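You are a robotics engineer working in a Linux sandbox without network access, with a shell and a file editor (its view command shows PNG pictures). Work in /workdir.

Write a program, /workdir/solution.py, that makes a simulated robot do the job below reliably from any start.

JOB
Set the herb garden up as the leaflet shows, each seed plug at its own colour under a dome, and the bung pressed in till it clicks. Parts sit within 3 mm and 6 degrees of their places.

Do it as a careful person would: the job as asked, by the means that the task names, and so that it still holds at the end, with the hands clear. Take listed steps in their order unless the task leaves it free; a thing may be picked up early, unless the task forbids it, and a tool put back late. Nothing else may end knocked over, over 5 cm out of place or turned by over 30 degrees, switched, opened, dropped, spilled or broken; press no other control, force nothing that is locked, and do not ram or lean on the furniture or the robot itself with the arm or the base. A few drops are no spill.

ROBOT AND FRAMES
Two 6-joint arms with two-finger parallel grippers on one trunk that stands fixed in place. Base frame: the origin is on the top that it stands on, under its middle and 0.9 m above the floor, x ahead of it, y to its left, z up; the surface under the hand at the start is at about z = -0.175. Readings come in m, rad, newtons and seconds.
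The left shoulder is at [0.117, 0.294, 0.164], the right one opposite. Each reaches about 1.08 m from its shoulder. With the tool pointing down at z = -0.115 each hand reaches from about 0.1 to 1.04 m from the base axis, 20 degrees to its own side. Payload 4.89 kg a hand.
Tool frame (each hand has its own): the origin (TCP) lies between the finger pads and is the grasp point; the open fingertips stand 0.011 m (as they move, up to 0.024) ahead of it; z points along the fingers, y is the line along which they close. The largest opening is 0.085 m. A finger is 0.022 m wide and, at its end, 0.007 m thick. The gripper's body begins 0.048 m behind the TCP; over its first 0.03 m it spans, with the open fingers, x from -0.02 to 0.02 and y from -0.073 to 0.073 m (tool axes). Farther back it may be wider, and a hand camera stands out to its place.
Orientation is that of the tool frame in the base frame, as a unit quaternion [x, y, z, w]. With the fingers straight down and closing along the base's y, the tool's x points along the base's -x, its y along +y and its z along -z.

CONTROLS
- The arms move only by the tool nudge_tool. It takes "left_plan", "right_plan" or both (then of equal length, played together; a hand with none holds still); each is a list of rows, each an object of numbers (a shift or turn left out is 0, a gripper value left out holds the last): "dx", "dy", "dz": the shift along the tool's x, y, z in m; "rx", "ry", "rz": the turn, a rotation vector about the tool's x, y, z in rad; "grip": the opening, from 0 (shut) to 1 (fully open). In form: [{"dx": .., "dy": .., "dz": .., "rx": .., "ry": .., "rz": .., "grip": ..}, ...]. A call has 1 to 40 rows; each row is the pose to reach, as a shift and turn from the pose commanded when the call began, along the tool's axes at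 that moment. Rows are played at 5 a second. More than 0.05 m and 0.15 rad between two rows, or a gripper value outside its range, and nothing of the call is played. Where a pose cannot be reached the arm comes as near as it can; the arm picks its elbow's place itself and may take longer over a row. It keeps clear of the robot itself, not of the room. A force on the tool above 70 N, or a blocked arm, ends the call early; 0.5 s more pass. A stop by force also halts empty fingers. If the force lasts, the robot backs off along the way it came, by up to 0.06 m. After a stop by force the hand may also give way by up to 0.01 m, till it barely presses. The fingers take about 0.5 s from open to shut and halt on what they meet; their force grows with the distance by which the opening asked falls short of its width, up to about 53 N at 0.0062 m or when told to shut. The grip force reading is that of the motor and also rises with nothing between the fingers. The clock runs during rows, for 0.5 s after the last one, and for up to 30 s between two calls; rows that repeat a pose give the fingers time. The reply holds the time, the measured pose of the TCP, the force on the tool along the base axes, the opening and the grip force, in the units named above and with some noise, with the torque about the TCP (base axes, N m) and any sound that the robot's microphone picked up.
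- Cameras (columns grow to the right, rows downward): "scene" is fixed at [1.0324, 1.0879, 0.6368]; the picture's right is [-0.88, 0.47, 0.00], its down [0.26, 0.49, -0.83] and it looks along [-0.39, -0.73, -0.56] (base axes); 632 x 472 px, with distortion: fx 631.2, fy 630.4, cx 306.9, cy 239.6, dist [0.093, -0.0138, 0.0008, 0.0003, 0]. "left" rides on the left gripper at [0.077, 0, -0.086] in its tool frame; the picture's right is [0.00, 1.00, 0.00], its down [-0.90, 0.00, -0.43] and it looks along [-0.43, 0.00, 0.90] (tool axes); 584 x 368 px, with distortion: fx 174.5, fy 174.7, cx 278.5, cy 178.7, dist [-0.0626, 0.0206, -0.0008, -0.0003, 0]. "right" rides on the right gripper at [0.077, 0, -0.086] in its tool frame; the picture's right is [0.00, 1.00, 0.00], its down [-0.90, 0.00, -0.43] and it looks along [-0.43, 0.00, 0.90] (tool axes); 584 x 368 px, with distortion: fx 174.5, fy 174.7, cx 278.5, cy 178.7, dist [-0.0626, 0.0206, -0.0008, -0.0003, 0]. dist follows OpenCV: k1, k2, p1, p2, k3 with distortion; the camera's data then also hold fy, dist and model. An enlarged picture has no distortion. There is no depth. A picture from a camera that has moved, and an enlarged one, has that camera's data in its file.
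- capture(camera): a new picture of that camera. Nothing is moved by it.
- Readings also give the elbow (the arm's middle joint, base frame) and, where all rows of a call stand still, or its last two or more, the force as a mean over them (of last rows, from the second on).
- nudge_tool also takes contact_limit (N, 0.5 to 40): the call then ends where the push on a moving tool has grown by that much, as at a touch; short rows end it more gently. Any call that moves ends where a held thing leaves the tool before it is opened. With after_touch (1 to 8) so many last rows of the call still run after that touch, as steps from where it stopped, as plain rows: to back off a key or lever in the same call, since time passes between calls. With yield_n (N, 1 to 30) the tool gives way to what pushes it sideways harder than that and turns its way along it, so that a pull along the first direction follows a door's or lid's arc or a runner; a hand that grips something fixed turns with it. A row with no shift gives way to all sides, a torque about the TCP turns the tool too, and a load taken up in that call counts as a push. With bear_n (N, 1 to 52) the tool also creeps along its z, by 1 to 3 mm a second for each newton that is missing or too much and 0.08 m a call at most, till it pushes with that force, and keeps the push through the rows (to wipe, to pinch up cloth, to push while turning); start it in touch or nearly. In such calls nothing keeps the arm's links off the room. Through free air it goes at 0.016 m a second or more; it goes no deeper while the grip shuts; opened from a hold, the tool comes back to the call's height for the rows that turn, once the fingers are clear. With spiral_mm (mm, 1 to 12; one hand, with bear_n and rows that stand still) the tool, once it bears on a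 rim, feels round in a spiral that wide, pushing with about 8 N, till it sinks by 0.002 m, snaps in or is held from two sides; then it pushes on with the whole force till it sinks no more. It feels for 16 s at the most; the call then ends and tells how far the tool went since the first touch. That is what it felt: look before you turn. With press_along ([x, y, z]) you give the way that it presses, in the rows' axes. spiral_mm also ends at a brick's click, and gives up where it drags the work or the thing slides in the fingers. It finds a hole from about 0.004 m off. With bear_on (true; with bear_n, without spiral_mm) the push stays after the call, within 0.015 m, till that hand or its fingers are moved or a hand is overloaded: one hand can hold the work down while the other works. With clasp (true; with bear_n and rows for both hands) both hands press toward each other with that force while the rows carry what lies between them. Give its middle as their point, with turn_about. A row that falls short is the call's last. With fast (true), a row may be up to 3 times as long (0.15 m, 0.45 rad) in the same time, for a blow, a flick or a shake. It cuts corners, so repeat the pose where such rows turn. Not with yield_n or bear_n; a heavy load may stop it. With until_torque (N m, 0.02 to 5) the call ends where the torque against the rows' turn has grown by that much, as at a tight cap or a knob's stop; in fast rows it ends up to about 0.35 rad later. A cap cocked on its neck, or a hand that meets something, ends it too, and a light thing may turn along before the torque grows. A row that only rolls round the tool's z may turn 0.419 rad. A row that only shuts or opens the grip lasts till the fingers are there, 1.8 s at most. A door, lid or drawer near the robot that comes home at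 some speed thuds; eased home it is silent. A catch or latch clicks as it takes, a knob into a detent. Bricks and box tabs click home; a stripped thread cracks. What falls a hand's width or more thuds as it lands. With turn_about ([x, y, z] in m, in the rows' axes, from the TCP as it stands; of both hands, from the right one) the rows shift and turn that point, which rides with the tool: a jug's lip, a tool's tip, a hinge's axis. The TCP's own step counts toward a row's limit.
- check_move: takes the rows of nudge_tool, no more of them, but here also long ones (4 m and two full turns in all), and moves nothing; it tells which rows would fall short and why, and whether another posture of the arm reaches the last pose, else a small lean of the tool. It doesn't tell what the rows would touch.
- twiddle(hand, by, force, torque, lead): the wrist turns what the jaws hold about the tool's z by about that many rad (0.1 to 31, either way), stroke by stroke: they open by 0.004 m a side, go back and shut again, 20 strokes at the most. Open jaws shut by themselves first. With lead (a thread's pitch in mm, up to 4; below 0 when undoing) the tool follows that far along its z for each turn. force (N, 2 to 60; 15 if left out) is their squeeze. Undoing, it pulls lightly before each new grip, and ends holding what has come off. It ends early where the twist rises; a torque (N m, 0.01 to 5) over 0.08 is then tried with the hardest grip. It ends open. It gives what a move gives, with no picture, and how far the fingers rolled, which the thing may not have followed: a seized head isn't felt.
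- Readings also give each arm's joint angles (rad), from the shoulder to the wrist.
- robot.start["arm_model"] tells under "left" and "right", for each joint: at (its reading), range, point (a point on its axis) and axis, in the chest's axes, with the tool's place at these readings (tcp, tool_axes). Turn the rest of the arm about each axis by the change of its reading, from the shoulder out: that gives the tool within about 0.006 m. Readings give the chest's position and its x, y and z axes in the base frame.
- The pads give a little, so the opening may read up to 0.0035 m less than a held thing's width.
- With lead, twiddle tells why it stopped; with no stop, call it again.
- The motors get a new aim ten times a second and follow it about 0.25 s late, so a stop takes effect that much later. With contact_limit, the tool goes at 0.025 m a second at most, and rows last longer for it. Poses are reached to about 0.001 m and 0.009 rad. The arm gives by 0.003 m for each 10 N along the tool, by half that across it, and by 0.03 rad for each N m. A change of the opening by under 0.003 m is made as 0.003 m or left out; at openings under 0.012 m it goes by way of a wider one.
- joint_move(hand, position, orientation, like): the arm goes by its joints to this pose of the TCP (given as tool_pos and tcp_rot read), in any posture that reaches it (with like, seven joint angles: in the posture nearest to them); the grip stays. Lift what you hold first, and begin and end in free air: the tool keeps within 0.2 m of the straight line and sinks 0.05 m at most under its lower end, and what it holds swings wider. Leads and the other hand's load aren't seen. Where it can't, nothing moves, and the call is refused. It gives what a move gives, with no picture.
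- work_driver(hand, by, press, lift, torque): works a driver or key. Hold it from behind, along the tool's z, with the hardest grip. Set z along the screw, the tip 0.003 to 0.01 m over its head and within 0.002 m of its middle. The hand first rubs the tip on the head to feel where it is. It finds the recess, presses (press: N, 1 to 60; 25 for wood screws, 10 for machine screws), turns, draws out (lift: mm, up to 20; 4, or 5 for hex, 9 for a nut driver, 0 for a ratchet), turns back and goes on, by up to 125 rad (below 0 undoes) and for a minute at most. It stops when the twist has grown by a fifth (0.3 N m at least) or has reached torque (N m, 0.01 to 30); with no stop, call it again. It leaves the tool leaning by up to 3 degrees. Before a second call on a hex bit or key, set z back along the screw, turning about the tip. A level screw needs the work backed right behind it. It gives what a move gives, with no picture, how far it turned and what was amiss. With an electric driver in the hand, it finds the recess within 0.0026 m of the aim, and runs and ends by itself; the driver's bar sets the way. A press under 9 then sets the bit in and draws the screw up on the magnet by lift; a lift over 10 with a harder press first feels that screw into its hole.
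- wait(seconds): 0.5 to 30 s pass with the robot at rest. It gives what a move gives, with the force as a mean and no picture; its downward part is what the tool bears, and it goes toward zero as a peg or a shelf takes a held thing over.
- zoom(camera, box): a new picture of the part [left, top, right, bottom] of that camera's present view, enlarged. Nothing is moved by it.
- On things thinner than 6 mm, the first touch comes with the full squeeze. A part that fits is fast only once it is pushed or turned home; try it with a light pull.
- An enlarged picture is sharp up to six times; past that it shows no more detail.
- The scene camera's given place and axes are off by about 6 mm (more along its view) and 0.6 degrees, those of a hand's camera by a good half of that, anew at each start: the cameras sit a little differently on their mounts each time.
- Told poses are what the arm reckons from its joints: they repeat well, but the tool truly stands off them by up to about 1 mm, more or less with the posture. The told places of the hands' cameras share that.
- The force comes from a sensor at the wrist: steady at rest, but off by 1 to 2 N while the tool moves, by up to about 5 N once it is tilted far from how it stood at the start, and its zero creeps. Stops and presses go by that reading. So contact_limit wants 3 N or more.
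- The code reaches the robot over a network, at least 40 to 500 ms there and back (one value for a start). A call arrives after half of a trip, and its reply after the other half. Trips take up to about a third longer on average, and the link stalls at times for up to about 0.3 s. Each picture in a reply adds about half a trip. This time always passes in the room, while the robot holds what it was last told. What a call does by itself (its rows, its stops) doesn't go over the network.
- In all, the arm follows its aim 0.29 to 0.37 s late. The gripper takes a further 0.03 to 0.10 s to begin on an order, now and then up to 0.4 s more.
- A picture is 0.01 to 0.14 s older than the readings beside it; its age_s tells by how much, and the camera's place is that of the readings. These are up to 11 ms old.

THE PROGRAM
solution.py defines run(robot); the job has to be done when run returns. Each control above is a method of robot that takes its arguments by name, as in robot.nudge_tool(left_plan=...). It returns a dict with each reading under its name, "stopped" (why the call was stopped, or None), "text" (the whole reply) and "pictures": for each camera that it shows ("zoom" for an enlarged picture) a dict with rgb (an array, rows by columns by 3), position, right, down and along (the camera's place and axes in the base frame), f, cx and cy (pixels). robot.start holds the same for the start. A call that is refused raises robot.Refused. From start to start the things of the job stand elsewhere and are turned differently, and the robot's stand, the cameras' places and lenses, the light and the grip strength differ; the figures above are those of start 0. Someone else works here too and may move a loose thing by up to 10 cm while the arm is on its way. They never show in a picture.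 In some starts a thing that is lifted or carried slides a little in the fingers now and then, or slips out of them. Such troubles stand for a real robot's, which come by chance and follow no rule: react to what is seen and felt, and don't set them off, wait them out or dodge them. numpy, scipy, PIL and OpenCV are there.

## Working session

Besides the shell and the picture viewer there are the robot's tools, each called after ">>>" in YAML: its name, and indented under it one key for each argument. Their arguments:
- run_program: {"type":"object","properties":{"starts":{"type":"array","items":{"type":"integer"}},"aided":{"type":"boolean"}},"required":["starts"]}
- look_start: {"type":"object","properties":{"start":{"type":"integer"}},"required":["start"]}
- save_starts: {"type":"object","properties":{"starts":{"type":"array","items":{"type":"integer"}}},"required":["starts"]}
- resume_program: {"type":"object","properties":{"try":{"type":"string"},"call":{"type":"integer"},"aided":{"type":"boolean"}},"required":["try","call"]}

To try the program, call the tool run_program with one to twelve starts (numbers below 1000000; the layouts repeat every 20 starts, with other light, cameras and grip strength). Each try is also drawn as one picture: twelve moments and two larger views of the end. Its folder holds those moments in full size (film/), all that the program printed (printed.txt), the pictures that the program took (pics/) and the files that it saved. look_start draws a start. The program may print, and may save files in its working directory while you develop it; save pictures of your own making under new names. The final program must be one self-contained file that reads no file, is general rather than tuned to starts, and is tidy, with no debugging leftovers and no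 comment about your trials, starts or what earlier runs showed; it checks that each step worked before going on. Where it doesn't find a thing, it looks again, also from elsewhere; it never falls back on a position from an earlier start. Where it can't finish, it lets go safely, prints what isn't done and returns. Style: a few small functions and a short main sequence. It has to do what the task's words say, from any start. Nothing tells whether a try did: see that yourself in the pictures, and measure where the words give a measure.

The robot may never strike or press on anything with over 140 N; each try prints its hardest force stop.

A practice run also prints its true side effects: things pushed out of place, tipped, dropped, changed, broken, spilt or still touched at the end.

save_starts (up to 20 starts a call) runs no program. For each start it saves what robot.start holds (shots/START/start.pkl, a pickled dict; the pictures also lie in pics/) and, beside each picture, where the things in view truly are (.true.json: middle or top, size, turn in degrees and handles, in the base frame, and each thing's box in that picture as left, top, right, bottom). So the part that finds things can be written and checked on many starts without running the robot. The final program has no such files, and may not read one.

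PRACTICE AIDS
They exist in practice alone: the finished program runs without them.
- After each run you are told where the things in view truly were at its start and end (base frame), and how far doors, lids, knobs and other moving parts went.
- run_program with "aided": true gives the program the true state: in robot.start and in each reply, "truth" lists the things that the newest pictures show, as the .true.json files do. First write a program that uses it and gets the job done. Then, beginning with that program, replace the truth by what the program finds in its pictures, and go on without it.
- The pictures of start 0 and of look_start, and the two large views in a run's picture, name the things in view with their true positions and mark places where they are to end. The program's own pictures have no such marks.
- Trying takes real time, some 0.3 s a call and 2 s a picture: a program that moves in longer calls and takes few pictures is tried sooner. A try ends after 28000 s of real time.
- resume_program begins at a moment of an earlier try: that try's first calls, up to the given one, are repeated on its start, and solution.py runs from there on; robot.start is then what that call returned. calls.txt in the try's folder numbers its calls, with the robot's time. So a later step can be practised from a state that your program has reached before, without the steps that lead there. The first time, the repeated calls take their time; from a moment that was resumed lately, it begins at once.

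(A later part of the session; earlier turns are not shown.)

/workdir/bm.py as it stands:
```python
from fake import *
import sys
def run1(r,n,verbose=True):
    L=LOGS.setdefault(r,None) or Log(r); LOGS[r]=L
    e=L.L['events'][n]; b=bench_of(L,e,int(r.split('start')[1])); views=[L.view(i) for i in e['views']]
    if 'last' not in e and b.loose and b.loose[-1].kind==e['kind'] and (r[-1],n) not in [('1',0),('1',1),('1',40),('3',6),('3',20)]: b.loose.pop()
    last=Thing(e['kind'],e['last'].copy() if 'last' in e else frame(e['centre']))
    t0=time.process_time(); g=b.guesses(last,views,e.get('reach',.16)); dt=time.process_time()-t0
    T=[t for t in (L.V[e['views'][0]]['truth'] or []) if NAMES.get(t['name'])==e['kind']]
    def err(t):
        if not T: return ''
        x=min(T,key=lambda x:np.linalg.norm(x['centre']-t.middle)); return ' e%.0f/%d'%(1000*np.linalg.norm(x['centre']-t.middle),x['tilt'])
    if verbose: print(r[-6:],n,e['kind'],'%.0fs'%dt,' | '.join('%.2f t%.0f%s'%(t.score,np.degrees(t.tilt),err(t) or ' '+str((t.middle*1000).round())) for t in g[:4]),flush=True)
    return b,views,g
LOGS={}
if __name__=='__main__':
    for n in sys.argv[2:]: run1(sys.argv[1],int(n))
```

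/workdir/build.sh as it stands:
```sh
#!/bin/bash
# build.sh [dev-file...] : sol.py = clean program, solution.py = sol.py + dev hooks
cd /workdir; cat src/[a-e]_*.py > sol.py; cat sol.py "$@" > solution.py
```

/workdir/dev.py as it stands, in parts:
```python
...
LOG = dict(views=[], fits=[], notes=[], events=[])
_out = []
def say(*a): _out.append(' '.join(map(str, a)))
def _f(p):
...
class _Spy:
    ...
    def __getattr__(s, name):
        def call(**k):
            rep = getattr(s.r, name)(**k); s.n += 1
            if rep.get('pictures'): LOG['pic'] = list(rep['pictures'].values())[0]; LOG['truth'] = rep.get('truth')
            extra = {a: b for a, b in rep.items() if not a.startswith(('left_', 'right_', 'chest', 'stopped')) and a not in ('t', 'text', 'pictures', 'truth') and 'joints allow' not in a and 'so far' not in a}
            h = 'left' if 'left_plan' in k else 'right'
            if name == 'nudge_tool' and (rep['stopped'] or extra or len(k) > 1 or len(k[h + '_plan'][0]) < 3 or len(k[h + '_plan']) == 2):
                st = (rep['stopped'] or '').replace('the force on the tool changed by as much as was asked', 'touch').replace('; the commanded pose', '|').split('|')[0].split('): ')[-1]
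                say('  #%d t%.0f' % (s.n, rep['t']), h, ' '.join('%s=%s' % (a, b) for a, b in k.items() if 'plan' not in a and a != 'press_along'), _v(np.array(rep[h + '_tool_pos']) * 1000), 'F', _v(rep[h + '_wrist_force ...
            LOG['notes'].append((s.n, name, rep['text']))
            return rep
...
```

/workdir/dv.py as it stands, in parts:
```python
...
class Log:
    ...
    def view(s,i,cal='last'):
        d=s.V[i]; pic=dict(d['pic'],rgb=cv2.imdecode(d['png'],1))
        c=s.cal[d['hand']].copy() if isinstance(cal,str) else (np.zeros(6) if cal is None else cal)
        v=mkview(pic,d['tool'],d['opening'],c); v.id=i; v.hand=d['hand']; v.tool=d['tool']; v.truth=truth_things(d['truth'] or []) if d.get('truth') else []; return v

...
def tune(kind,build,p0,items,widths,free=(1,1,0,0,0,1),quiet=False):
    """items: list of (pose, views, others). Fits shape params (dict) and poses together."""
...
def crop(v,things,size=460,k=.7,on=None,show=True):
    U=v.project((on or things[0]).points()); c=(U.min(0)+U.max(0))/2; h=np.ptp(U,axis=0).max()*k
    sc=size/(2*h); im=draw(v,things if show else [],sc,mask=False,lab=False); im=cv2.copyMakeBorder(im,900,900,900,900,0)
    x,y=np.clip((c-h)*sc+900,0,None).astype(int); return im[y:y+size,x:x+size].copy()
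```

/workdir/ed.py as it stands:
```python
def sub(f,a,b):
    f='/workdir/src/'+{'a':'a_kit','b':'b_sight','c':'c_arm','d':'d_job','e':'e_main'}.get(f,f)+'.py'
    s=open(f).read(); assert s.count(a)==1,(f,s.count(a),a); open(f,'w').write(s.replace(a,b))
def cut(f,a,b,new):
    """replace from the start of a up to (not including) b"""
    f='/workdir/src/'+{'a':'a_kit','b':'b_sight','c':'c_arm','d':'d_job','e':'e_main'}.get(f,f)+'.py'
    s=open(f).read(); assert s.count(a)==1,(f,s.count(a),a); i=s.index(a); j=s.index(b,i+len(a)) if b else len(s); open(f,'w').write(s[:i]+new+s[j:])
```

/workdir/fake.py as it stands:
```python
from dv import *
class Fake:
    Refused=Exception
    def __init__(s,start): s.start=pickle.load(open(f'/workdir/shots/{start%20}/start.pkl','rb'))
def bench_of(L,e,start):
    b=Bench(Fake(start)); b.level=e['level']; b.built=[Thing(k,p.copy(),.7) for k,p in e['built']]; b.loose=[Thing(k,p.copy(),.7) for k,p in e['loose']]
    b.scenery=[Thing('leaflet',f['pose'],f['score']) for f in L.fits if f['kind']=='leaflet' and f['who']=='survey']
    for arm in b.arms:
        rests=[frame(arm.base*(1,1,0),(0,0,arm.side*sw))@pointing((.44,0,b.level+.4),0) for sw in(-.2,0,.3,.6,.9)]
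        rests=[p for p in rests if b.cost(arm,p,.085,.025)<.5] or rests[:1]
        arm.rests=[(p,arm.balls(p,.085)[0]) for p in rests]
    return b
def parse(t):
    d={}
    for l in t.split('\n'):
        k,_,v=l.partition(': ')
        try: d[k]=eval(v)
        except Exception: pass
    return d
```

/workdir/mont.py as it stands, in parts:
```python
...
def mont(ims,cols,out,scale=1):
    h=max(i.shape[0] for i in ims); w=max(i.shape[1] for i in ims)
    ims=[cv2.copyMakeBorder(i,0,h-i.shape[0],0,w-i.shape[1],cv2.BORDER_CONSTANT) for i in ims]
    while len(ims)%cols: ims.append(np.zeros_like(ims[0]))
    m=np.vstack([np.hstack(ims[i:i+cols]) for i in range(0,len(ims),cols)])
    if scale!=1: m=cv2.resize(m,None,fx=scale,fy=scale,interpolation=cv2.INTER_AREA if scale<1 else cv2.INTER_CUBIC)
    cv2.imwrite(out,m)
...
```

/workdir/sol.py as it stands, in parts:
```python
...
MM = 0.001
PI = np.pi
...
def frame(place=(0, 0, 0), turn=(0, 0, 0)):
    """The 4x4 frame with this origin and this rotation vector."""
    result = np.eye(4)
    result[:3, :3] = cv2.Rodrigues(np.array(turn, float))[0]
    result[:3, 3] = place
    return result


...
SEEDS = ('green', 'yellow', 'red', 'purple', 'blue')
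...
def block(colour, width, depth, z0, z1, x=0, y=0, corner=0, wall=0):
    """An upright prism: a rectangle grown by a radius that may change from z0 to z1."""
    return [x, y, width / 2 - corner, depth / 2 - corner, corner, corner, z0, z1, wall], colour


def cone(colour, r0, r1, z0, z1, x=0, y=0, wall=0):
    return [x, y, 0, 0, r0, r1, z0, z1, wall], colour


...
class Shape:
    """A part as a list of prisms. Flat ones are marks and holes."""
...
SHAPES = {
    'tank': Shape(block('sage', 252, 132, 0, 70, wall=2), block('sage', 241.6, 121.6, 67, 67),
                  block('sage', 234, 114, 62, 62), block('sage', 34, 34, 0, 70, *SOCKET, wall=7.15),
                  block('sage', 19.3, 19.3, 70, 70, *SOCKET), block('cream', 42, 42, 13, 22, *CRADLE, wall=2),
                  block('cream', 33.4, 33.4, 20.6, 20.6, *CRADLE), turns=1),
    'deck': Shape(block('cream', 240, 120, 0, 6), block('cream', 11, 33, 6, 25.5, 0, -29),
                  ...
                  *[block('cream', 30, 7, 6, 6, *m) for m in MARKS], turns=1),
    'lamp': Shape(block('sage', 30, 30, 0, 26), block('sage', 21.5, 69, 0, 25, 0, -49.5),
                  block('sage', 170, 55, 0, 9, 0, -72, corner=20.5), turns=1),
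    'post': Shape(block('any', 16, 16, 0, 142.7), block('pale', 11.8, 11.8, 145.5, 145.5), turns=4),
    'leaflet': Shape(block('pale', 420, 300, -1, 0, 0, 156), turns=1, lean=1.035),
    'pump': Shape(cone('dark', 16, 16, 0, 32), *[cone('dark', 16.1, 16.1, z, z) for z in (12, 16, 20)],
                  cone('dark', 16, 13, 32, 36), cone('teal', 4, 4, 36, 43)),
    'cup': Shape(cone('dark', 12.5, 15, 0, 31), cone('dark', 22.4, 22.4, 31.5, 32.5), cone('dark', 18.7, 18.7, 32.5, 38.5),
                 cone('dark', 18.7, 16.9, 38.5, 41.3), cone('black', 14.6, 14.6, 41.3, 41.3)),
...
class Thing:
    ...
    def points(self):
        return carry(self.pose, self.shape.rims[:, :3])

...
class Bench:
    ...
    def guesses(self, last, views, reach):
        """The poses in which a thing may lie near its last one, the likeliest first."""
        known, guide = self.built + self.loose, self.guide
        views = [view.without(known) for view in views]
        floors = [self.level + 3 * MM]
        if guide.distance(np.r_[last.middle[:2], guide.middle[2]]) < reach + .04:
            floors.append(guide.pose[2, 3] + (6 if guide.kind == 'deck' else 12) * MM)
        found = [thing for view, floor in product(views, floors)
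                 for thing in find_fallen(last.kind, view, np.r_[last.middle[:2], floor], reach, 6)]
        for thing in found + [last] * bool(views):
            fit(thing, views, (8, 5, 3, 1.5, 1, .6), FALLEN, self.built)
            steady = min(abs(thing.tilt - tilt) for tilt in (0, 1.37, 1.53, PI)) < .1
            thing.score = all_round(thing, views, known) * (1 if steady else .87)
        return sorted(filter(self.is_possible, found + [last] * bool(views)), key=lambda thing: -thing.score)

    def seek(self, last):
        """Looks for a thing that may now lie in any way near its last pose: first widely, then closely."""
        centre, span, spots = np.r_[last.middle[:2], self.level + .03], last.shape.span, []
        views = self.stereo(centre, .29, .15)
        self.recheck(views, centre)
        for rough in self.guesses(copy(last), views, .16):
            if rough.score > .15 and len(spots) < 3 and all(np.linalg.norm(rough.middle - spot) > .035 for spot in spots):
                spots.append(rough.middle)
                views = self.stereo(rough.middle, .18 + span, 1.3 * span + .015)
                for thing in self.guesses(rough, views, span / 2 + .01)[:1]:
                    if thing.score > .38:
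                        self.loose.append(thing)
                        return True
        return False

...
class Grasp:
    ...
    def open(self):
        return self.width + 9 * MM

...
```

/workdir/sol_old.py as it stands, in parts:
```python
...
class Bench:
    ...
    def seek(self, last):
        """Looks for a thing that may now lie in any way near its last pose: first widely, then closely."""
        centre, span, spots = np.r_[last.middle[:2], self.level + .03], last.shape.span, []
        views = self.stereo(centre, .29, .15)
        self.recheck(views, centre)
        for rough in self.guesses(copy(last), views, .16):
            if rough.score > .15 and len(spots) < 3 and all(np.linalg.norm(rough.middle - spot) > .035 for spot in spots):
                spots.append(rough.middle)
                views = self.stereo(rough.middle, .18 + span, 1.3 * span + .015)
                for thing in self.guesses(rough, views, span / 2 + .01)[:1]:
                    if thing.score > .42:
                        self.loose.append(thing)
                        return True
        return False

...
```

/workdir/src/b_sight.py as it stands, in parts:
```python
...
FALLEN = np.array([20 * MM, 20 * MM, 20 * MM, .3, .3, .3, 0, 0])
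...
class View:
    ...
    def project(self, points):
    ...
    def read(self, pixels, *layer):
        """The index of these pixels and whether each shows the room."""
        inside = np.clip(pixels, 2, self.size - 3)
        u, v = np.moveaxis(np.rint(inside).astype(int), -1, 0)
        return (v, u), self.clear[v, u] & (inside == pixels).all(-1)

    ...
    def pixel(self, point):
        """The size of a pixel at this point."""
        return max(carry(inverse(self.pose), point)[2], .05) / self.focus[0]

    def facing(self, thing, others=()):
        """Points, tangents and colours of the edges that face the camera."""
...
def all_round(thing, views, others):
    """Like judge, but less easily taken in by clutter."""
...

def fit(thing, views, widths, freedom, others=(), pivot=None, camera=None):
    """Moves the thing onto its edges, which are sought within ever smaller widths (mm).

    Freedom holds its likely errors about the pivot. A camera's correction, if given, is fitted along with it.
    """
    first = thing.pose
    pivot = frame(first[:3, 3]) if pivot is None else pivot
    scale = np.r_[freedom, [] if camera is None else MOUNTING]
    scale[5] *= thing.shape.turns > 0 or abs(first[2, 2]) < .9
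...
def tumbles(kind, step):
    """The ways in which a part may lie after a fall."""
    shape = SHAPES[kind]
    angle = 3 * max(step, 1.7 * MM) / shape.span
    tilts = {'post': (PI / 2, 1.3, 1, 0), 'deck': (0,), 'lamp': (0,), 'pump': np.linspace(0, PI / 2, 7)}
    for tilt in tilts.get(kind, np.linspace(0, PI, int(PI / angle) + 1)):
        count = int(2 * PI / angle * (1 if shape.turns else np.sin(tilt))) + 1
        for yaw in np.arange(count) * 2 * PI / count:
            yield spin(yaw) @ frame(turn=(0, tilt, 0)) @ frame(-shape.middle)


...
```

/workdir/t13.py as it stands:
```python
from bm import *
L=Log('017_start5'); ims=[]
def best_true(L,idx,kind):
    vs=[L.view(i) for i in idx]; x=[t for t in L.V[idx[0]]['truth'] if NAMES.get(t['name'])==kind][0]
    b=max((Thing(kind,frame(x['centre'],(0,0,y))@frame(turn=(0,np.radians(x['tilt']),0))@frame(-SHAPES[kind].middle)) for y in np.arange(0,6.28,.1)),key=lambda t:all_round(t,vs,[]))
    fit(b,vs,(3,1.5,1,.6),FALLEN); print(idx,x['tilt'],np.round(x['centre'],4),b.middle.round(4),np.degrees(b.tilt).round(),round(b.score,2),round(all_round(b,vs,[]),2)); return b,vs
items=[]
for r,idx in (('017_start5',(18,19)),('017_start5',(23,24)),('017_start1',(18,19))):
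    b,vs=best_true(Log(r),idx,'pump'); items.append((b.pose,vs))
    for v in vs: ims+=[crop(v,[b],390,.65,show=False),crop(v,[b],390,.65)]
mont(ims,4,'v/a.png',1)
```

View /workdir/v/a.png

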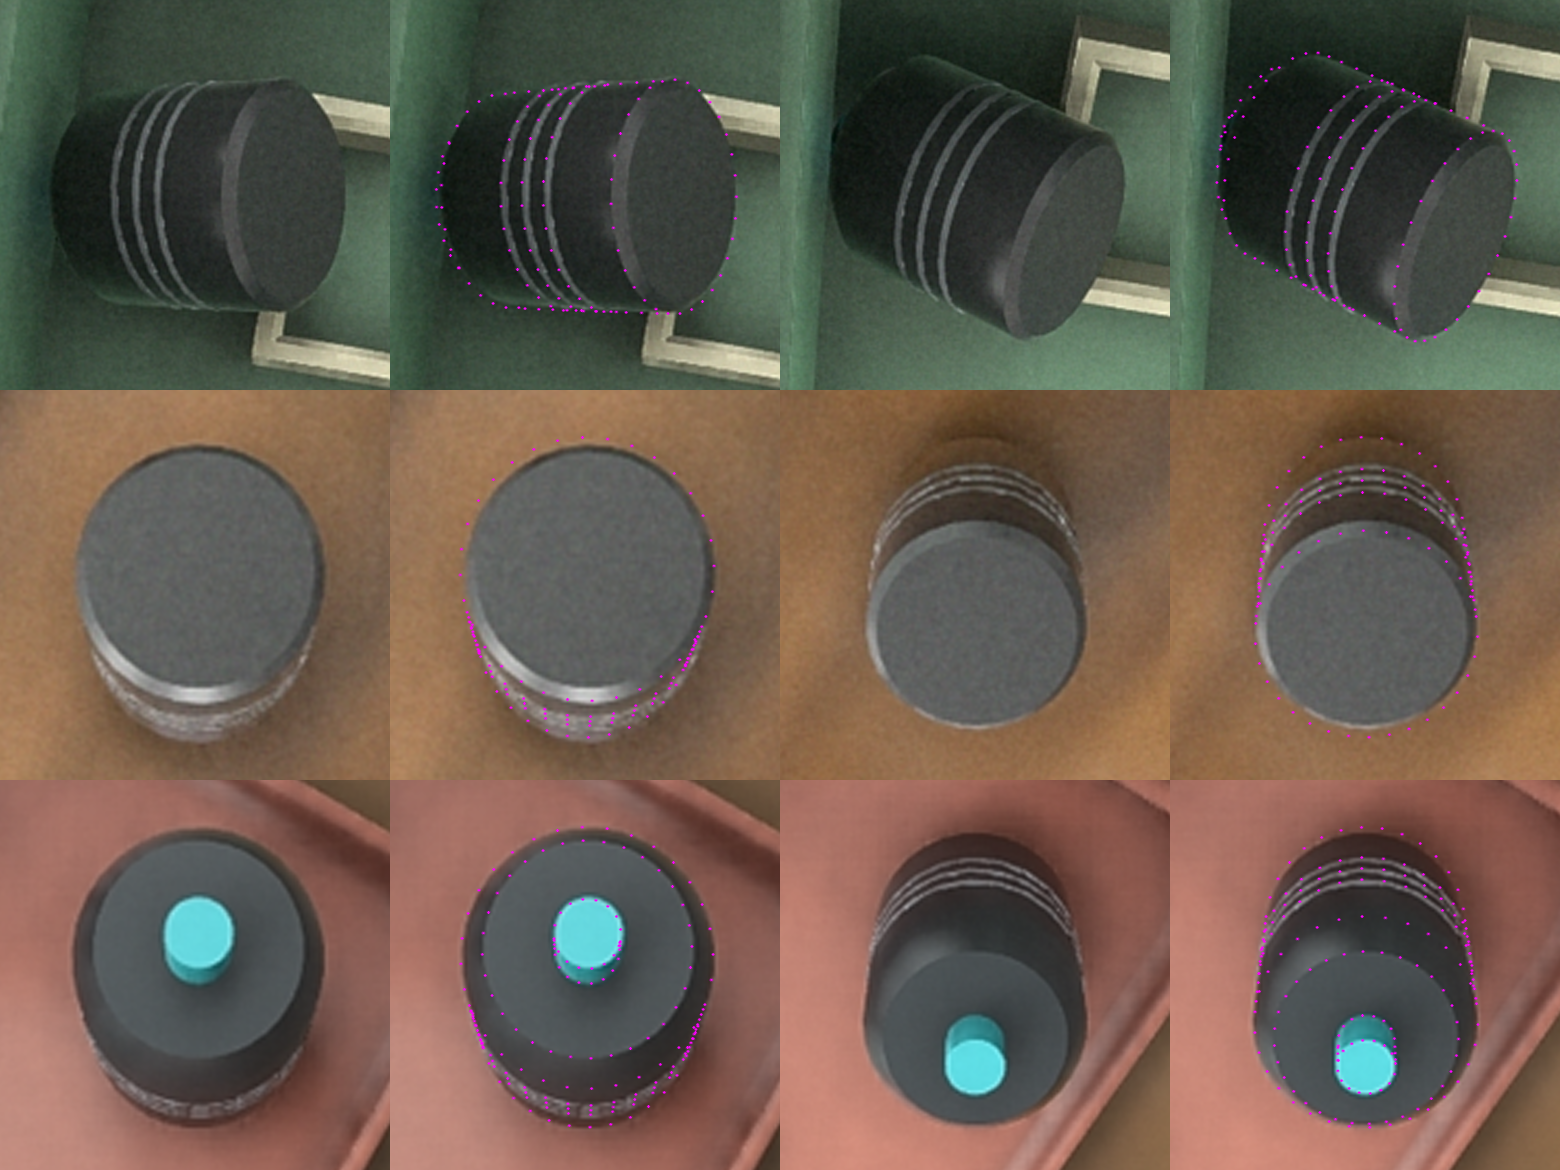

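```bash
cd /workdir && cat >> t13.py <<'E'
bld=lambda P: Shape(cone('dark',P.r0,16,0,P.z0),cone('dark',16,16,P.z0,P.z1),*[cone('dark',16.1,16.1,z,z) for z in (P.s0,P.s1,P.s2)],cone('dark',16,P.r1,P.z1,P.z2),cone('teal',4,4,P.z2,43))
tune('pump',bld,dict(r0=14.6,z0=1.5,z1=32,s0=12,s1=16,s2=20,r1=13,z2=36),items,(1,.6,.4),free=(1,1,1,1,1,0))
L=Log('017_start5')
vs=[L.view(i) for i in (55,56)]; e=L.L['events'][10]; t=Thing('lamp',e['found'][0][0]@frame((0,0,17))@frame(turn=(0,PI,0)))
bld=lambda P: Shape(block('sage',30,30,0,26),block('sage',21.5,69,0,25,0,-49.5),block('cream',P.w,P.d,0,0,0,P.y),block('sage',P.h,P.h,0,0),block('sage',170,55,0,9,0,-72,corner=20.5),turns=1)
SHAPES['lamp']=bld(type('P',(),dict(w=150,d=40,y=-72,h=19)))
fit(t,vs,(12,8,5,3,1.5,1),FALLEN); print(t.score,np.degrees(t.tilt),t.middle)
t=tune('lamp',bld,dict(w=150,d=40,y=-72,h=19),[(t.pose,vs)],(3,2,1),free=(1,1,1,1,1,1))[0]; print(t.score, all_round(t,vs,[]))
mont([crop(v,[t],600,.6) for v in vs],2,'v/a.png',1)
E
python t13.py
```

```text
(18, 19) 123 [ 0.521 -0.09  -0.144] [ 0.5207 -0.0903 -0.1455] 125.0 0.65 0.62
(23, 24) 180 [ 0.701 -0.228 -0.153] [ 0.7009 -0.2275 -0.1525] 178.0 0.68 0.69
(18, 19) 0 [ 0.616 -0.257 -0.149] [ 0.6165 -0.2569 -0.1495] 1.0 0.74 0.78
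pump {'r0': 14.71, 'z0': 2.22, 'z1': 31.92, 's0': 12.29, 's1': 16.38, 's2': 20.49, 'r1': 12.98, 'z2': 36.1} med res 0.03
0.0 174.44509452319554 [ 1.75070558 -1.54189507 16.74469289]
lamp {'w': 150.0, 'd': 40.0, 'y': -72.0, 'h': 19.0} med res 0.0
0.0 0.0Traceback (most recent call last):
  File "/workdir/t13.py", line 20, in <module>
    mont([crop(v,[t],600,.6) for v in vs],2,'v/a.png',1)
    ~~~~^^^^^^^^^^^^^^^^^^^^^^^^^^^^^^^^^^^^^^^^^^^^^^^^
  File "/workdir/mont.py", line 8, in mont
    cv2.imwrite(out,m)
    ~~~~~~~~~~~^^^^^^^
cv2.error: OpenCV(4.12.0) :-1: error: (-5:Bad argument) in function 'imwrite'
> Overload resolution failed:
>  - img data type = object is not supported
>  - Expected Ptr<cv::UMat> for argument 'img'
```

View /workdir/v/a.png

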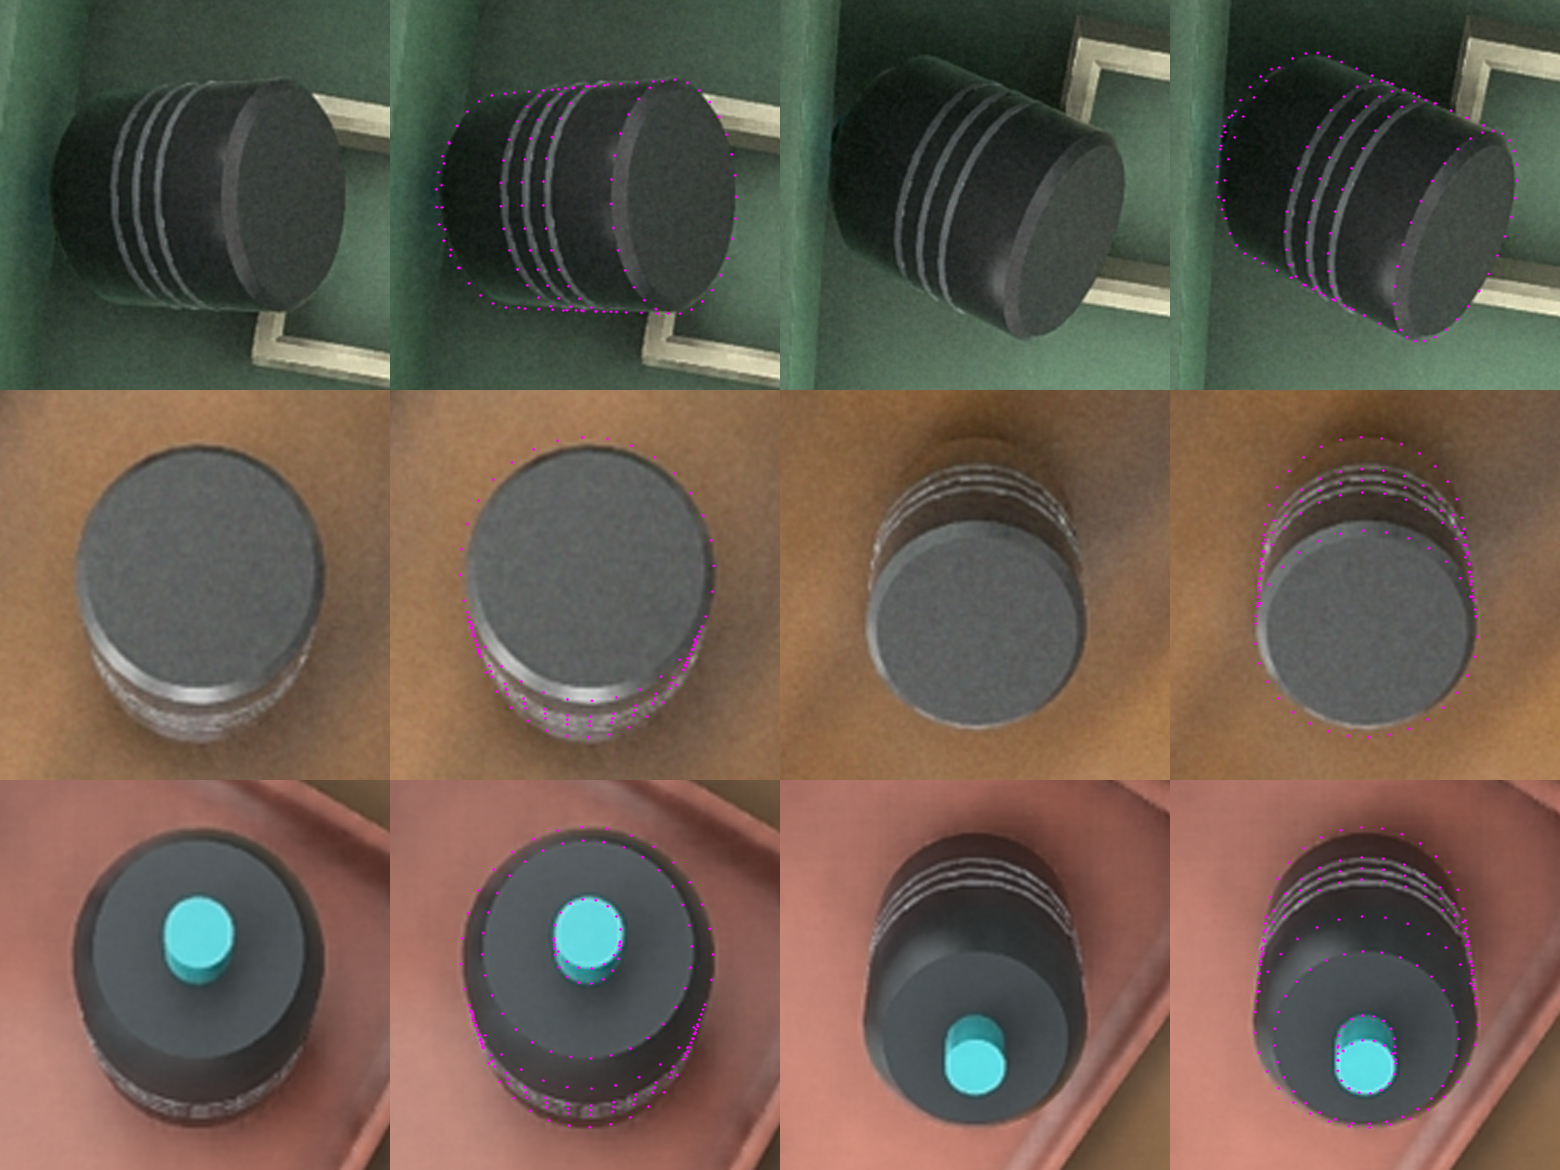

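```bash
cd /workdir && sed -i 's/frame((0,0,17))/frame((0,0,.012))/' t13.py && python t13.py | tail -3
```

```text
0.6916412981017818 179.78264085591945 [ 0.69848182 -0.27900078 -0.16147102]
lamp {'w': 150.4, 'd': 40.32, 'y': -72.29, 'h': 16.31} med res 0.06
0.6858489087534172 0.736839616324749
```

View /workdir/v/a.png

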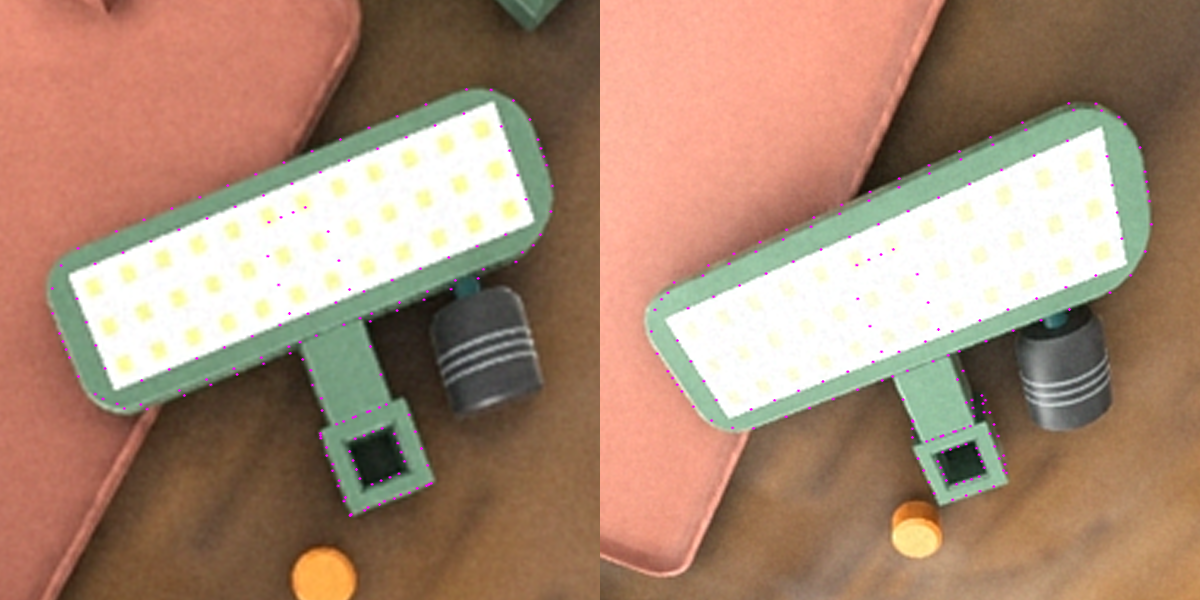

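```bash
cd /workdir && python - <<'E'
from ed import *
sub('a',"""    'lamp': Shape(block('sage', 30, 30, 0, 26), block('sage', 21.5, 69, 0, 25, 0, -49.5),
""","""    'lamp': Shape(block('sage', 30, 30, 0, 26), block('sage', 21.5, 69, 9, 25, 0, -49.5),
                  block('sage', 16.4, 16.4, 0, 0), block('cream', 150, 40, 0, 0, 0, -72),
""")
sub('a',"""    'pump': Shape(cone('dark', 16, 16, 0, 32), *[cone('dark', 16.1, 16.1, z, z) for z in (12, 16, 20)],
                  cone('dark', 16, 13, 32, 36), cone('teal', 4, 4, 36, 43)),
""","""    'pump': Shape(cone('dark', 14.7, 16, 0, 2), cone('dark', 16, 16, 2, 32), cone('dark', 16, 13, 32, 36),
                  *[cone('dark', 16.1, 16.1, z, z) for z in (12.3, 16.4, 20.5)], cone('teal', 4, 4, 36, 43)),
""")
sub('b',"""    tilts = {'post': (PI / 2, 1.3, 1, 0), 'deck': (0,), 'lamp': (0,), 'pump': np.linspace(0, PI / 2, 7)}
""","""    tilts = {'post': (PI / 2, 1.3, 1, 0), 'deck': (0,), 'lamp': (0, PI)}
""")
sub('b',"""def fit(thing, views""",'''def tip_shown(thing, view, others):
    """For a part with a coloured tip, how far the picture has that colour at the tip and nowhere else."""
    shape, scale = thing.shape, view.pixel(thing.middle)
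    tip = thing.points()[shape.rims[:, 6] == shape.colours[-1]]
    pixels = np.argwhere(view.masks[..., shape.colours[-1]] & view.clear)[:, ::-1]
    pixels = pixels[np.linalg.norm(pixels - view.project(thing.middle), axis=1) * scale < 1.4 * shape.span]
    if len(pixels) * scale ** 2 < (3 * MM) ** 2:
        return np.sum(view.facing(thing, others)[2] == shape.colours[-1]) < .3 * len(tip)
    reach = np.linalg.norm(tip - tip.mean(0), axis=1).max() + 2 * MM
    return np.mean(np.linalg.norm(pixels - view.project(tip.mean(0)), axis=1) * scale < reach)


def fit(thing, views''')
sub('d',"""            thing.score = all_round(thing, views, known) * (1 if steady else .87)
""","""            thing.score = all_round(thing, views, known) * (1 if steady else .87)
            if thing.kind in ('pump', *SEEDS):
                thing.score *= .5 + .5 * np.mean([tip_shown(thing, view, known) for view in views])
""")
sub('d',"if thing.score > .38:","if thing.score > .42:")
E
./build.sh; python bm.py 017_start5 0 1 2 3 4 9 10 11 12; python bm.py 017_start1 0 1 7 8 &  python bm.py 016_start1 0 1 32 37 40 42 45 49 64 75; wait
```

```text
start5 0 pump 11s 0.44 t167 e11/123 | 0.42 t141 e4/123 | 0.41 t165 e9/123 | 0.39 t143 e4/123
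start5 1 pump 15s 0.55 t123 e1/123 | 0.54 t122 e1/123 | 0.53 t125 e1/123 | 0.52 t125 e1/123
start5 2 pump 11s 0.64 t178 e4/180 | 0.58 t161 e6/180 | 0.58 t164 e4/180 | 0.58 t163 e6/180
start5 3 pump 8s 0.61 t165 e4/180 | 0.60 t174 e3/180 | 0.59 t166 e4/180 | 0.58 t170 e4/180
start5 4 pump 11s 0.60 t160 e5/180 | 0.60 t160 e5/180 | 0.59 t159 e5/180 | 0.58 t171 e3/180
start5 9 lamp 8s 0.64 t180 [ 698. -279. -162.] | 0.63 t180 [ 698. -279. -162.] | 0.40 t179 [ 650. -244. -162.] | 0.37 t0 [ 712. -286. -156.]
start5 10 lamp 4s 0.78 t179 [ 698. -279. -162.] | 0.77 t179 [ 698. -279. -162.] | 0.64 t6 [ 699. -280. -150.] | 0.58 t180 [ 650. -244. -162.]
start5 11 lamp 8s 0.77 t179 [ 699. -277. -162.] | 0.77 t179 [ 699. -277. -162.] | 0.65 t1 [ 699. -277. -146.] | 0.57 t180 [ 652. -241. -162.]
start5 12 lamp 4s 0.76 t180 [ 699. -277. -162.] | 0.76 t179 [ 699. -277. -162.] | 0.66 t4 [ 700. -278. -149.] | 0.65 t2 [ 700. -277. -147.]
start1 0 pump 11s 0.37 t154 e8/0 | 0.36 t154 e10/0 | 0.28 t157 e11/0 | 0.24 t135 e9/0
start1 0 pump 12s 0.23 t155 e8/90 | 0.22 t151 e7/90 | 0.22 t152 e7/90 | 0.19 t172 e201/90
start1 1 pump 7s 0.77 t0 e1/0 | 0.77 t1 e1/0 | 0.77 t1 e1/0 | 0.45 t160 e9/0
start1 7 lamp 5s 0.76 t1 [ 545. -398. -159.] | 0.76 t1 [ 545. -398. -158.] | 0.53 t1 [ 604. -395. -159.] | 0.53 t1 [ 604. -395. -159.]
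start1 1 pump 11s 0.27 t169 e115/90 | 0.26 t159 e12/90 | 0.25 t155 e8/90 | 0.25 t165 e120/90
start1 8 lamp 4s 0.76 t1 [ 545. -398. -159.] | 0.75 t1 [ 545. -398. -159.] | 0.75 t1 [ 545. -398. -159.] | 0.54 t1 [ 604. -395. -159.]
start1 32 deck 11s 0.88 t2 e1/2 | 0.88 t2 e1/2 | 0.88 t2 e1/2 | 0.88 t2 e1/2
start1 37 cup 11s 0.48 t33 e2/45 | 0.38 t131 e6/45 | 0.15 t42 e28/45 | 0.14 t13 e29/0
start1 40 cup 12s 0.42 t122 e3/75 | 0.35 t133 e2/75 | 0.33 t156 e82/75 | 0.28 t139 e49/75
start1 42 cup 7s 0.34 t131 e6/75 | 0.26 t4 e12/75 | 0.09 t47 e33/75
start1 45 green 7s 0.67 t86 e1/86 | 0.67 t86 e1/86 | 0.29 t164 e84/86 | 0.25 t179 e100/86
start1 49 green 12s 0.66 t87 e1/86 | 0.46 t112 e8/86 | 0.15 t23 e30/86 | 0.09 t160 e21/86
start1 64 yellow 12s 0.42 t107 e10/86 | 0.27 t146 e170/86 | 0.26 t165 e132/86 | 0.23 t144 e133/86
start1 75 bung 4s 0.42 t10 [ 730. -139. -166.] | 0.29 t23 [ 731. -139. -165.] | 0.25 t101 [ 728. -135. -162.] | 0.08 t102 [ 741. -153. -153.]
```

```bash
cd /workdir && python - <<'E'
from ed import *
sub('d',"if thing.kind in ('pump', *SEEDS):\n                thing.score","if thing.kind in ('pump', *SEEDS) and reach < .1:\n                thing.score")
E
./build.sh; python b2.py 016_start1 0 1 45 49 64 & python b2.py 016_start3 0; python b2.py 017_start5 0 1 2 3 4;  wait
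```

```text
1 0 pump true t90: 0.38 t87 j0.32 True 12s: 0.23 t147 e10 j0.49 | 0.22 t30 e7 j0.38 | 0.22 t130 e14 j0.43 | 0.22 t146 e7 j0.42
3 0 pump true t0: 0.41 t4 j0.32 True 12s: 0.43 t4 e2 j0.32 | 0.43 t1 e1 j0.32 | 0.43 t2 e1 j0.32 | 0.42 t3 e1 j0.31
1 1 pump true t90: 0.40 t86 j0.32 True 12s: 0.24 t149 e12 j0.53 | 0.22 t31 e7 j0.42 | 0.22 t132 e10 j0.42 | 0.22 t32 e6 j0.38
5 0 pump true t123: 0.57 t123 j0.52 True 13s: 0.51 t128 e2 j0.53 | 0.50 t128 e2 j0.53 | 0.49 t126 e1 j0.53 | 0.49 t125 e1 j0.51
1 45 green true t86: 0.67 t87 j0.51 True 7s: 0.67 t87 e1 j0.51 | 0.67 t86 e1 j0.50 | 0.38 t115 e6 j0.37 | 0.32 t51 e8 j0.26
5 1 pump true t123: 0.62 t123 j0.60 True 15s: 0.55 t122 e1 j0.62 | 0.54 t123 e1 j0.60 | 0.54 t122 e1 j0.60 | 0.53 t125 e1 j0.57
1 49 green true t86: 0.66 t87 j0.54 True 7s: 0.66 t86 e1 j0.54 | 0.66 t87 e1 j0.54 | 0.50 t104 e4 j0.47 | 0.35 t177 e29 j0.38
5 2 pump true t180: 0.67 t176 j0.64 True 7s: 0.63 t175 e4 j0.60 | 0.62 t178 e2 j0.58 | 0.58 t165 e4 j0.65 | 0.57 t166 e3 j0.65
1 64 yellow true t86: 0.56 t87 j0.46 True 7s: 0.57 t86 e1 j0.48 | 0.56 t87 e2 j0.50 | 0.39 t136 e22 j0.39 | 0.35 t170 e26 j0.40
5 3 pump true t180: 0.74 t179 j0.72 True 8s: 0.71 t175 e2 j0.70 | 0.61 t167 e3 j0.68 | 0.59 t170 e4 j0.66 | 0.59 t166 e3 j0.65
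5 4 pump true t180: 0.69 t178 j0.66 True 7s: 0.66 t180 e2 j0.63 | 0.58 t163 e5 j0.64 | 0.58 t167 e3 j0.65 | 0.58 t171 e2 j0.63
```

```bash
cd /workdir && python - <<'E'
from ed import *
sub('d',"floor], reach, 6)]","floor], reach, 6 if reach > .1 else 14)]")
E
./build.sh; python b2.py 016_start1 0 1 37 40 42 & python b2.py 016_start3 2 3 6 14 16 19 23 28;  wait
```

```text
3 2 cup true t6: 0.70 t7 j0.60 True 10s: 0.57 t20 e3 j0.60 | 0.57 t169 e7 j0.61 | 0.56 t32 e4 j0.56 | 0.55 t174 e5 j0.59
1 0 pump true t90: 0.38 t87 j0.32 True 17s: 0.37 t89 e2 j0.32 | 0.31 t94 e4 j0.28 | 0.27 t164 e9 j0.38 | 0.23 t147 e10 j0.49
3 3 cup true t75: 0.55 t76 j0.41 True 12s: 0.55 t78 e1 j0.46 | 0.44 t66 e5 j0.44 | 0.42 t67 e6 j0.43 | 0.37 t1 e23 j0.34
1 1 pump true t90: 0.40 t86 j0.32 True 17s: 0.41 t88 e2 j0.33 | 0.40 t86 e2 j0.33 | 0.38 t90 e2 j0.31 | 0.28 t58 e9 j0.27
3 6 cup true t75: 0.46 t76 j0.39 True 12s: 0.45 t62 e7 j0.41 | 0.44 t167 e10 j0.46 | 0.38 t98 e9 j0.36 | 0.34 t138 e5 j0.34
3 14 yellow true t86: 0.68 t85 j0.56 True 11s: 0.69 t85 e1 j0.55 | 0.68 t86 e1 j0.55 | 0.51 t109 e6 j0.50 | 0.45 t76 e4 j0.34
1 37 cup true t45: 0.57 t44 j0.45 True 18s: 0.49 t45 e3 j0.47 | 0.49 t45 e2 j0.46 | 0.47 t47 e1 j0.45 | 0.46 t47 e2 j0.45
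1 40 cup true t75: 0.54 t75 j0.46 True 10s: 0.50 t76 e2 j0.42 | 0.48 t73 e1 j0.46 | 0.47 t70 e1 j0.45 | 0.46 t63 e4 j0.41
3 16 purple true t86: 0.48 t87 j0.40 True 12s: 0.49 t91 e2 j0.40 | 0.49 t84 e1 j0.39 | 0.48 t84 e1 j0.39 | 0.39 t113 e13 j0.38
1 42 cup true t75: 0.48 t75 j0.38 True 11s: 0.49 t74 e2 j0.38 | 0.47 t83 e3 j0.38 | 0.44 t70 e1 j0.40 | 0.36 t139 e2 j0.36
3 19 blue true t86: 0.66 t85 j0.54 True 13s: 0.65 t86 e3 j0.53 | 0.65 t86 e3 j0.51 | 0.64 t85 e4 j0.52 | 0.58 t84 e4 j0.46
3 23 blue true t86: 0.65 t87 j0.49 True 12s: 0.65 t86 e0 j0.50 | 0.65 t85 e0 j0.49 | 0.45 t105 e6 j0.41 | 0.38 t117 e11 j0.36
3 28 dome true t180: 0.78 t175 j0.78 True 17s: 0.70 t171 e1 j0.80 | 0.68 t159 e6 j0.78 | 0.68 t156 e4 j0.79 | 0.68 t153 e5 j0.76
```

```bash
cd /workdir && python - <<'E'
from ed import *
sub('d',"if thing.score > .42:","if thing.score > .4:")
s=open('dev.py').read()
s=s.replace("            rep = getattr(s.r, name)(**k); s.n += 1\n","            rep = getattr(s.r, name)(**k); s.n += 1\n            if rep.get('t', 0) > HARD: raise RuntimeError('hard time cap')\n").replace("_out = []\n","_out = []; HARD = 1700\n")
open('dev.py','w').write(s)
E
./build.sh dev.py
```

```text
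(no output)
```

>>> run_program:
  starts: [11,17]
  aided: true

```text
start 11: the program ran to its end; ended at 397 s after 90 calls; force stops 0; side effects: none; picture: runs/018_start11/film.png
truly, at the start (base frame, m): herb garden tank middle [0.253, 0.08, 0.035], turned 15.0 degrees; little water pump middle [0.206, 0.308, 0.026], turned -92.0 degrees; planting deck middle [0.412, 0.4, 0.017], turned -92.0 degrees; black net cup middle [0.446, -0.109, 0.025], turned -90.0 degrees; basil seed plug middle [0.372, -0.237, 0.031], turned -90.0 degrees; clear sprouting dome middle [0.446, -0.301, 0.021], turned -90.0 degrees; black net cup middle [0.446, -0.237, 0.025], turned -90.0 degrees; clear sprouting dome middle [0.372, -0.109, 0.021], turned -90.0 degrees; black net cup middle [0.372, -0.173, 0.025], turned -90.0 degrees; dill seed plug middle [0.446, -0.173, 0.031], turned -90.0 degrees; clear sprouting dome middle [0.298, -0.237, 0.021], turned -90.0 degrees; black net cup middle [0.372, -0.301, 0.025], turned -90.0 degrees; mint seed plug middle [0.27, -0.181, 0.031], turned -34.0 degrees; clear sprouting dome middle [0.224, -0.109, 0.021], turned -90.0 degrees; black net cup middle [0.298, -0.109, 0.025], turned -90.0 degrees; thyme seed plug middle [0.298, -0.301, 0.031], turned -90.0 degrees
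truly, at the end (base frame, m): herb garden tank middle [0.253, 0.08, 0.035], turned 15.0 degrees; little water pump middle [0.206, 0.308, 0.026], turned -92.0 degrees; planting deck middle [0.412, 0.4, 0.017], turned -92.0 degrees; black net cup middle [0.446, -0.109, 0.025], turned -90.0 degrees; basil seed plug middle [0.372, -0.237, 0.031], turned -90.0 degrees; clear sprouting dome middle [0.446, -0.301, 0.021], turned -90.0 degrees; black net cup middle [0.446, -0.237, 0.025], turned -90.0 degrees; chive seed plug middle [0.059, -0.157, 0.027], turned 56.0 degrees; clear sprouting dome middle [0.372, -0.109, 0.021], turned -90.0 degrees; black net cup middle [0.372, -0.173, 0.025], turned -90.0 degrees; dill seed plug middle [0.446, -0.173, 0.031], turned -90.0 degrees; clear sprouting dome middle [0.298, -0.237, 0.021], turned -90.0 degrees; black net cup middle [0.372, -0.301, 0.025], turned -90.0 degrees; mint seed plug middle [0.27, -0.181, 0.031], turned -34.0 degrees; clear sprouting dome middle [0.224, -0.109, 0.021], turned -90.0 degrees; black net cup middle [0.298, -0.109, 0.025], turned -90.0 degrees
Stopped: the pump could not be picked up. Not done: 1 x pump, 1 x deck, 5 x cup, 1 x green, 1 x yellow, 1 x red, 1 x purple, 1 x blue, 5 x dome, 1 x bung, 1 x post, 1 x lamp
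real 516 s cpu 259 s

start 17: the program crashed; ended at 1700 s after 684 calls; force stops 0; side effects: none; picture: runs/018_start17/film.png
truly, at the start (base frame, m): herb garden tank middle [0.571, 0.154, -0.14], turned -72.0 degrees; little water pump middle [0.637, -0.044, -0.149], turned 90.0 degrees; planting deck middle [0.435, -0.146, -0.158], turned 90.0 degrees; black net cup middle [0.404, 0.359, -0.15], turned 90.0 degrees; basil seed plug middle [0.478, 0.487, -0.144], turned 90.0 degrees; clear sprouting dome middle [0.404, 0.551, -0.154], turned 90.0 degrees; black net cup middle [0.404, 0.487, -0.15], turned 90.0 degrees; chive seed plug middle [0.717, 0.468, -0.148], turned -153.0 degrees; clear sprouting dome middle [0.478, 0.359, -0.154], turned 90.0 degrees; black net cup middle [0.478, 0.423, -0.15], turned 90.0 degrees; dill seed plug middle [0.404, 0.423, -0.144], turned 90.0 degrees; clear sprouting dome middle [0.552, 0.487, -0.154], turned 90.0 degrees; black net cup middle [0.478, 0.551, -0.15], turned 90.0 degrees; mint seed plug middle [0.56, 0.411, -0.144], turned -93.0 degrees; clear sprouting dome middle [0.626, 0.359, -0.154], turned 90.0 degrees; black net cup middle [0.552, 0.359, -0.15], turned 90.0 degrees
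truly, at the end (base frame, m): herb garden tank middle [0.571, 0.154, -0.14], turned -72.0 degrees; little water pump middle [0.536, 0.207, -0.141], turned 79.0 degrees; planting deck middle [0.554, 0.148, -0.1], turned -72.0 degrees; black net cup middle [0.576, 0.154, -0.116], turned 64.0 degrees; basil seed plug middle [0.548, 0.244, -0.106], turned 47.0 degrees; clear sprouting dome middle [0.542, 0.097, -0.087], turned 57.0 degrees; black net cup middle [0.543, 0.097, -0.116], turned 46.0 degrees; chive seed plug middle [0.514, 0.185, -0.106], turned -167.0 degrees; clear sprouting dome middle [0.546, 0.244, -0.087], turned 29.0 degrees; black net cup middle [0.548, 0.244, -0.116], turned 29.0 degrees; dill seed plug middle [0.575, 0.154, -0.106], turned 54.0 degrees; clear sprouting dome middle [0.575, 0.153, -0.087], turned 60.0 degrees; black net cup middle [0.513, 0.185, -0.116], turned 107.0 degrees; mint seed plug middle [0.543, 0.097, -0.106], turned -131.0 degrees; clear sprouting dome middle [0.512, 0.185, -0.087], turned 60.0 degrees; black net cup middle [0.606, 0.067, -0.116], turned 57.0 degrees
real 2286 s cpu 294 s
Traceback (most recent call last):
  File "solution.py", line 1557, in run
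    _run(_Spy(robot))
    ~~~~^^^^^^^^^^^^^
  File "solution.py", line 1474, in run
    assemble(bench, place)
    ~~~~~~~~^^^^^^^^^^^^^^
  File "solution.py", line 1525, in new
    r = old(*a, **k)
  File "solution.py", line 1428, in assemble
    bench.seek(part)
    ~~~~~~~~~~^^^^^^
  File "solution.py", line 979, in seek
    views = self.stereo(rough.middle, .18 + span, 1.3 * span + .015)
  File "solution.py", line 935, in stereo
    return [view for lean in (.35, -.35) if (view := self.visit(target, distance, reach, lean))]
                                                     ~~~~~~~~~~^^^^^^^^^^^^^^^^^^^^^^^^^^^^^^^
  File "solution.py", line 929, in visit
    if self.cost(arm, pose, arm.opening, .02) < .6 and self.travel(arm, pose):
                                                       ~~~~~~~~~~~^^^^^^^^^^^
  File "solution.py", line 845, in travel
    return arm.follow(poses, opening) and gap(arm.pose, goal) < 6 * MM
           ~~~~~~~~~~^^^^^^^^^^^^^^^^
  File "solution.py", line 726, in follow
    if self.nudge(rows, **options)['stopped'] or gap(self.pose, part[-1]) > 15 * MM:
       ~~~~~~~~~~^^^^^^^^^^^^^^^^^
  File "solution.py", line 710, in nudge
    reply = self.robot.nudge_tool(**{self.name + '_plan': rows}, **options)
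  File "solution.py", line 1511, in call
    if rep.get('t', 0) > HARD: raise RuntimeError('hard time cap')
                               ^^^^^^^^^^^^^^^^^^^^^^^^^^^^^^^^^^^
RuntimeError: hard time cap
```

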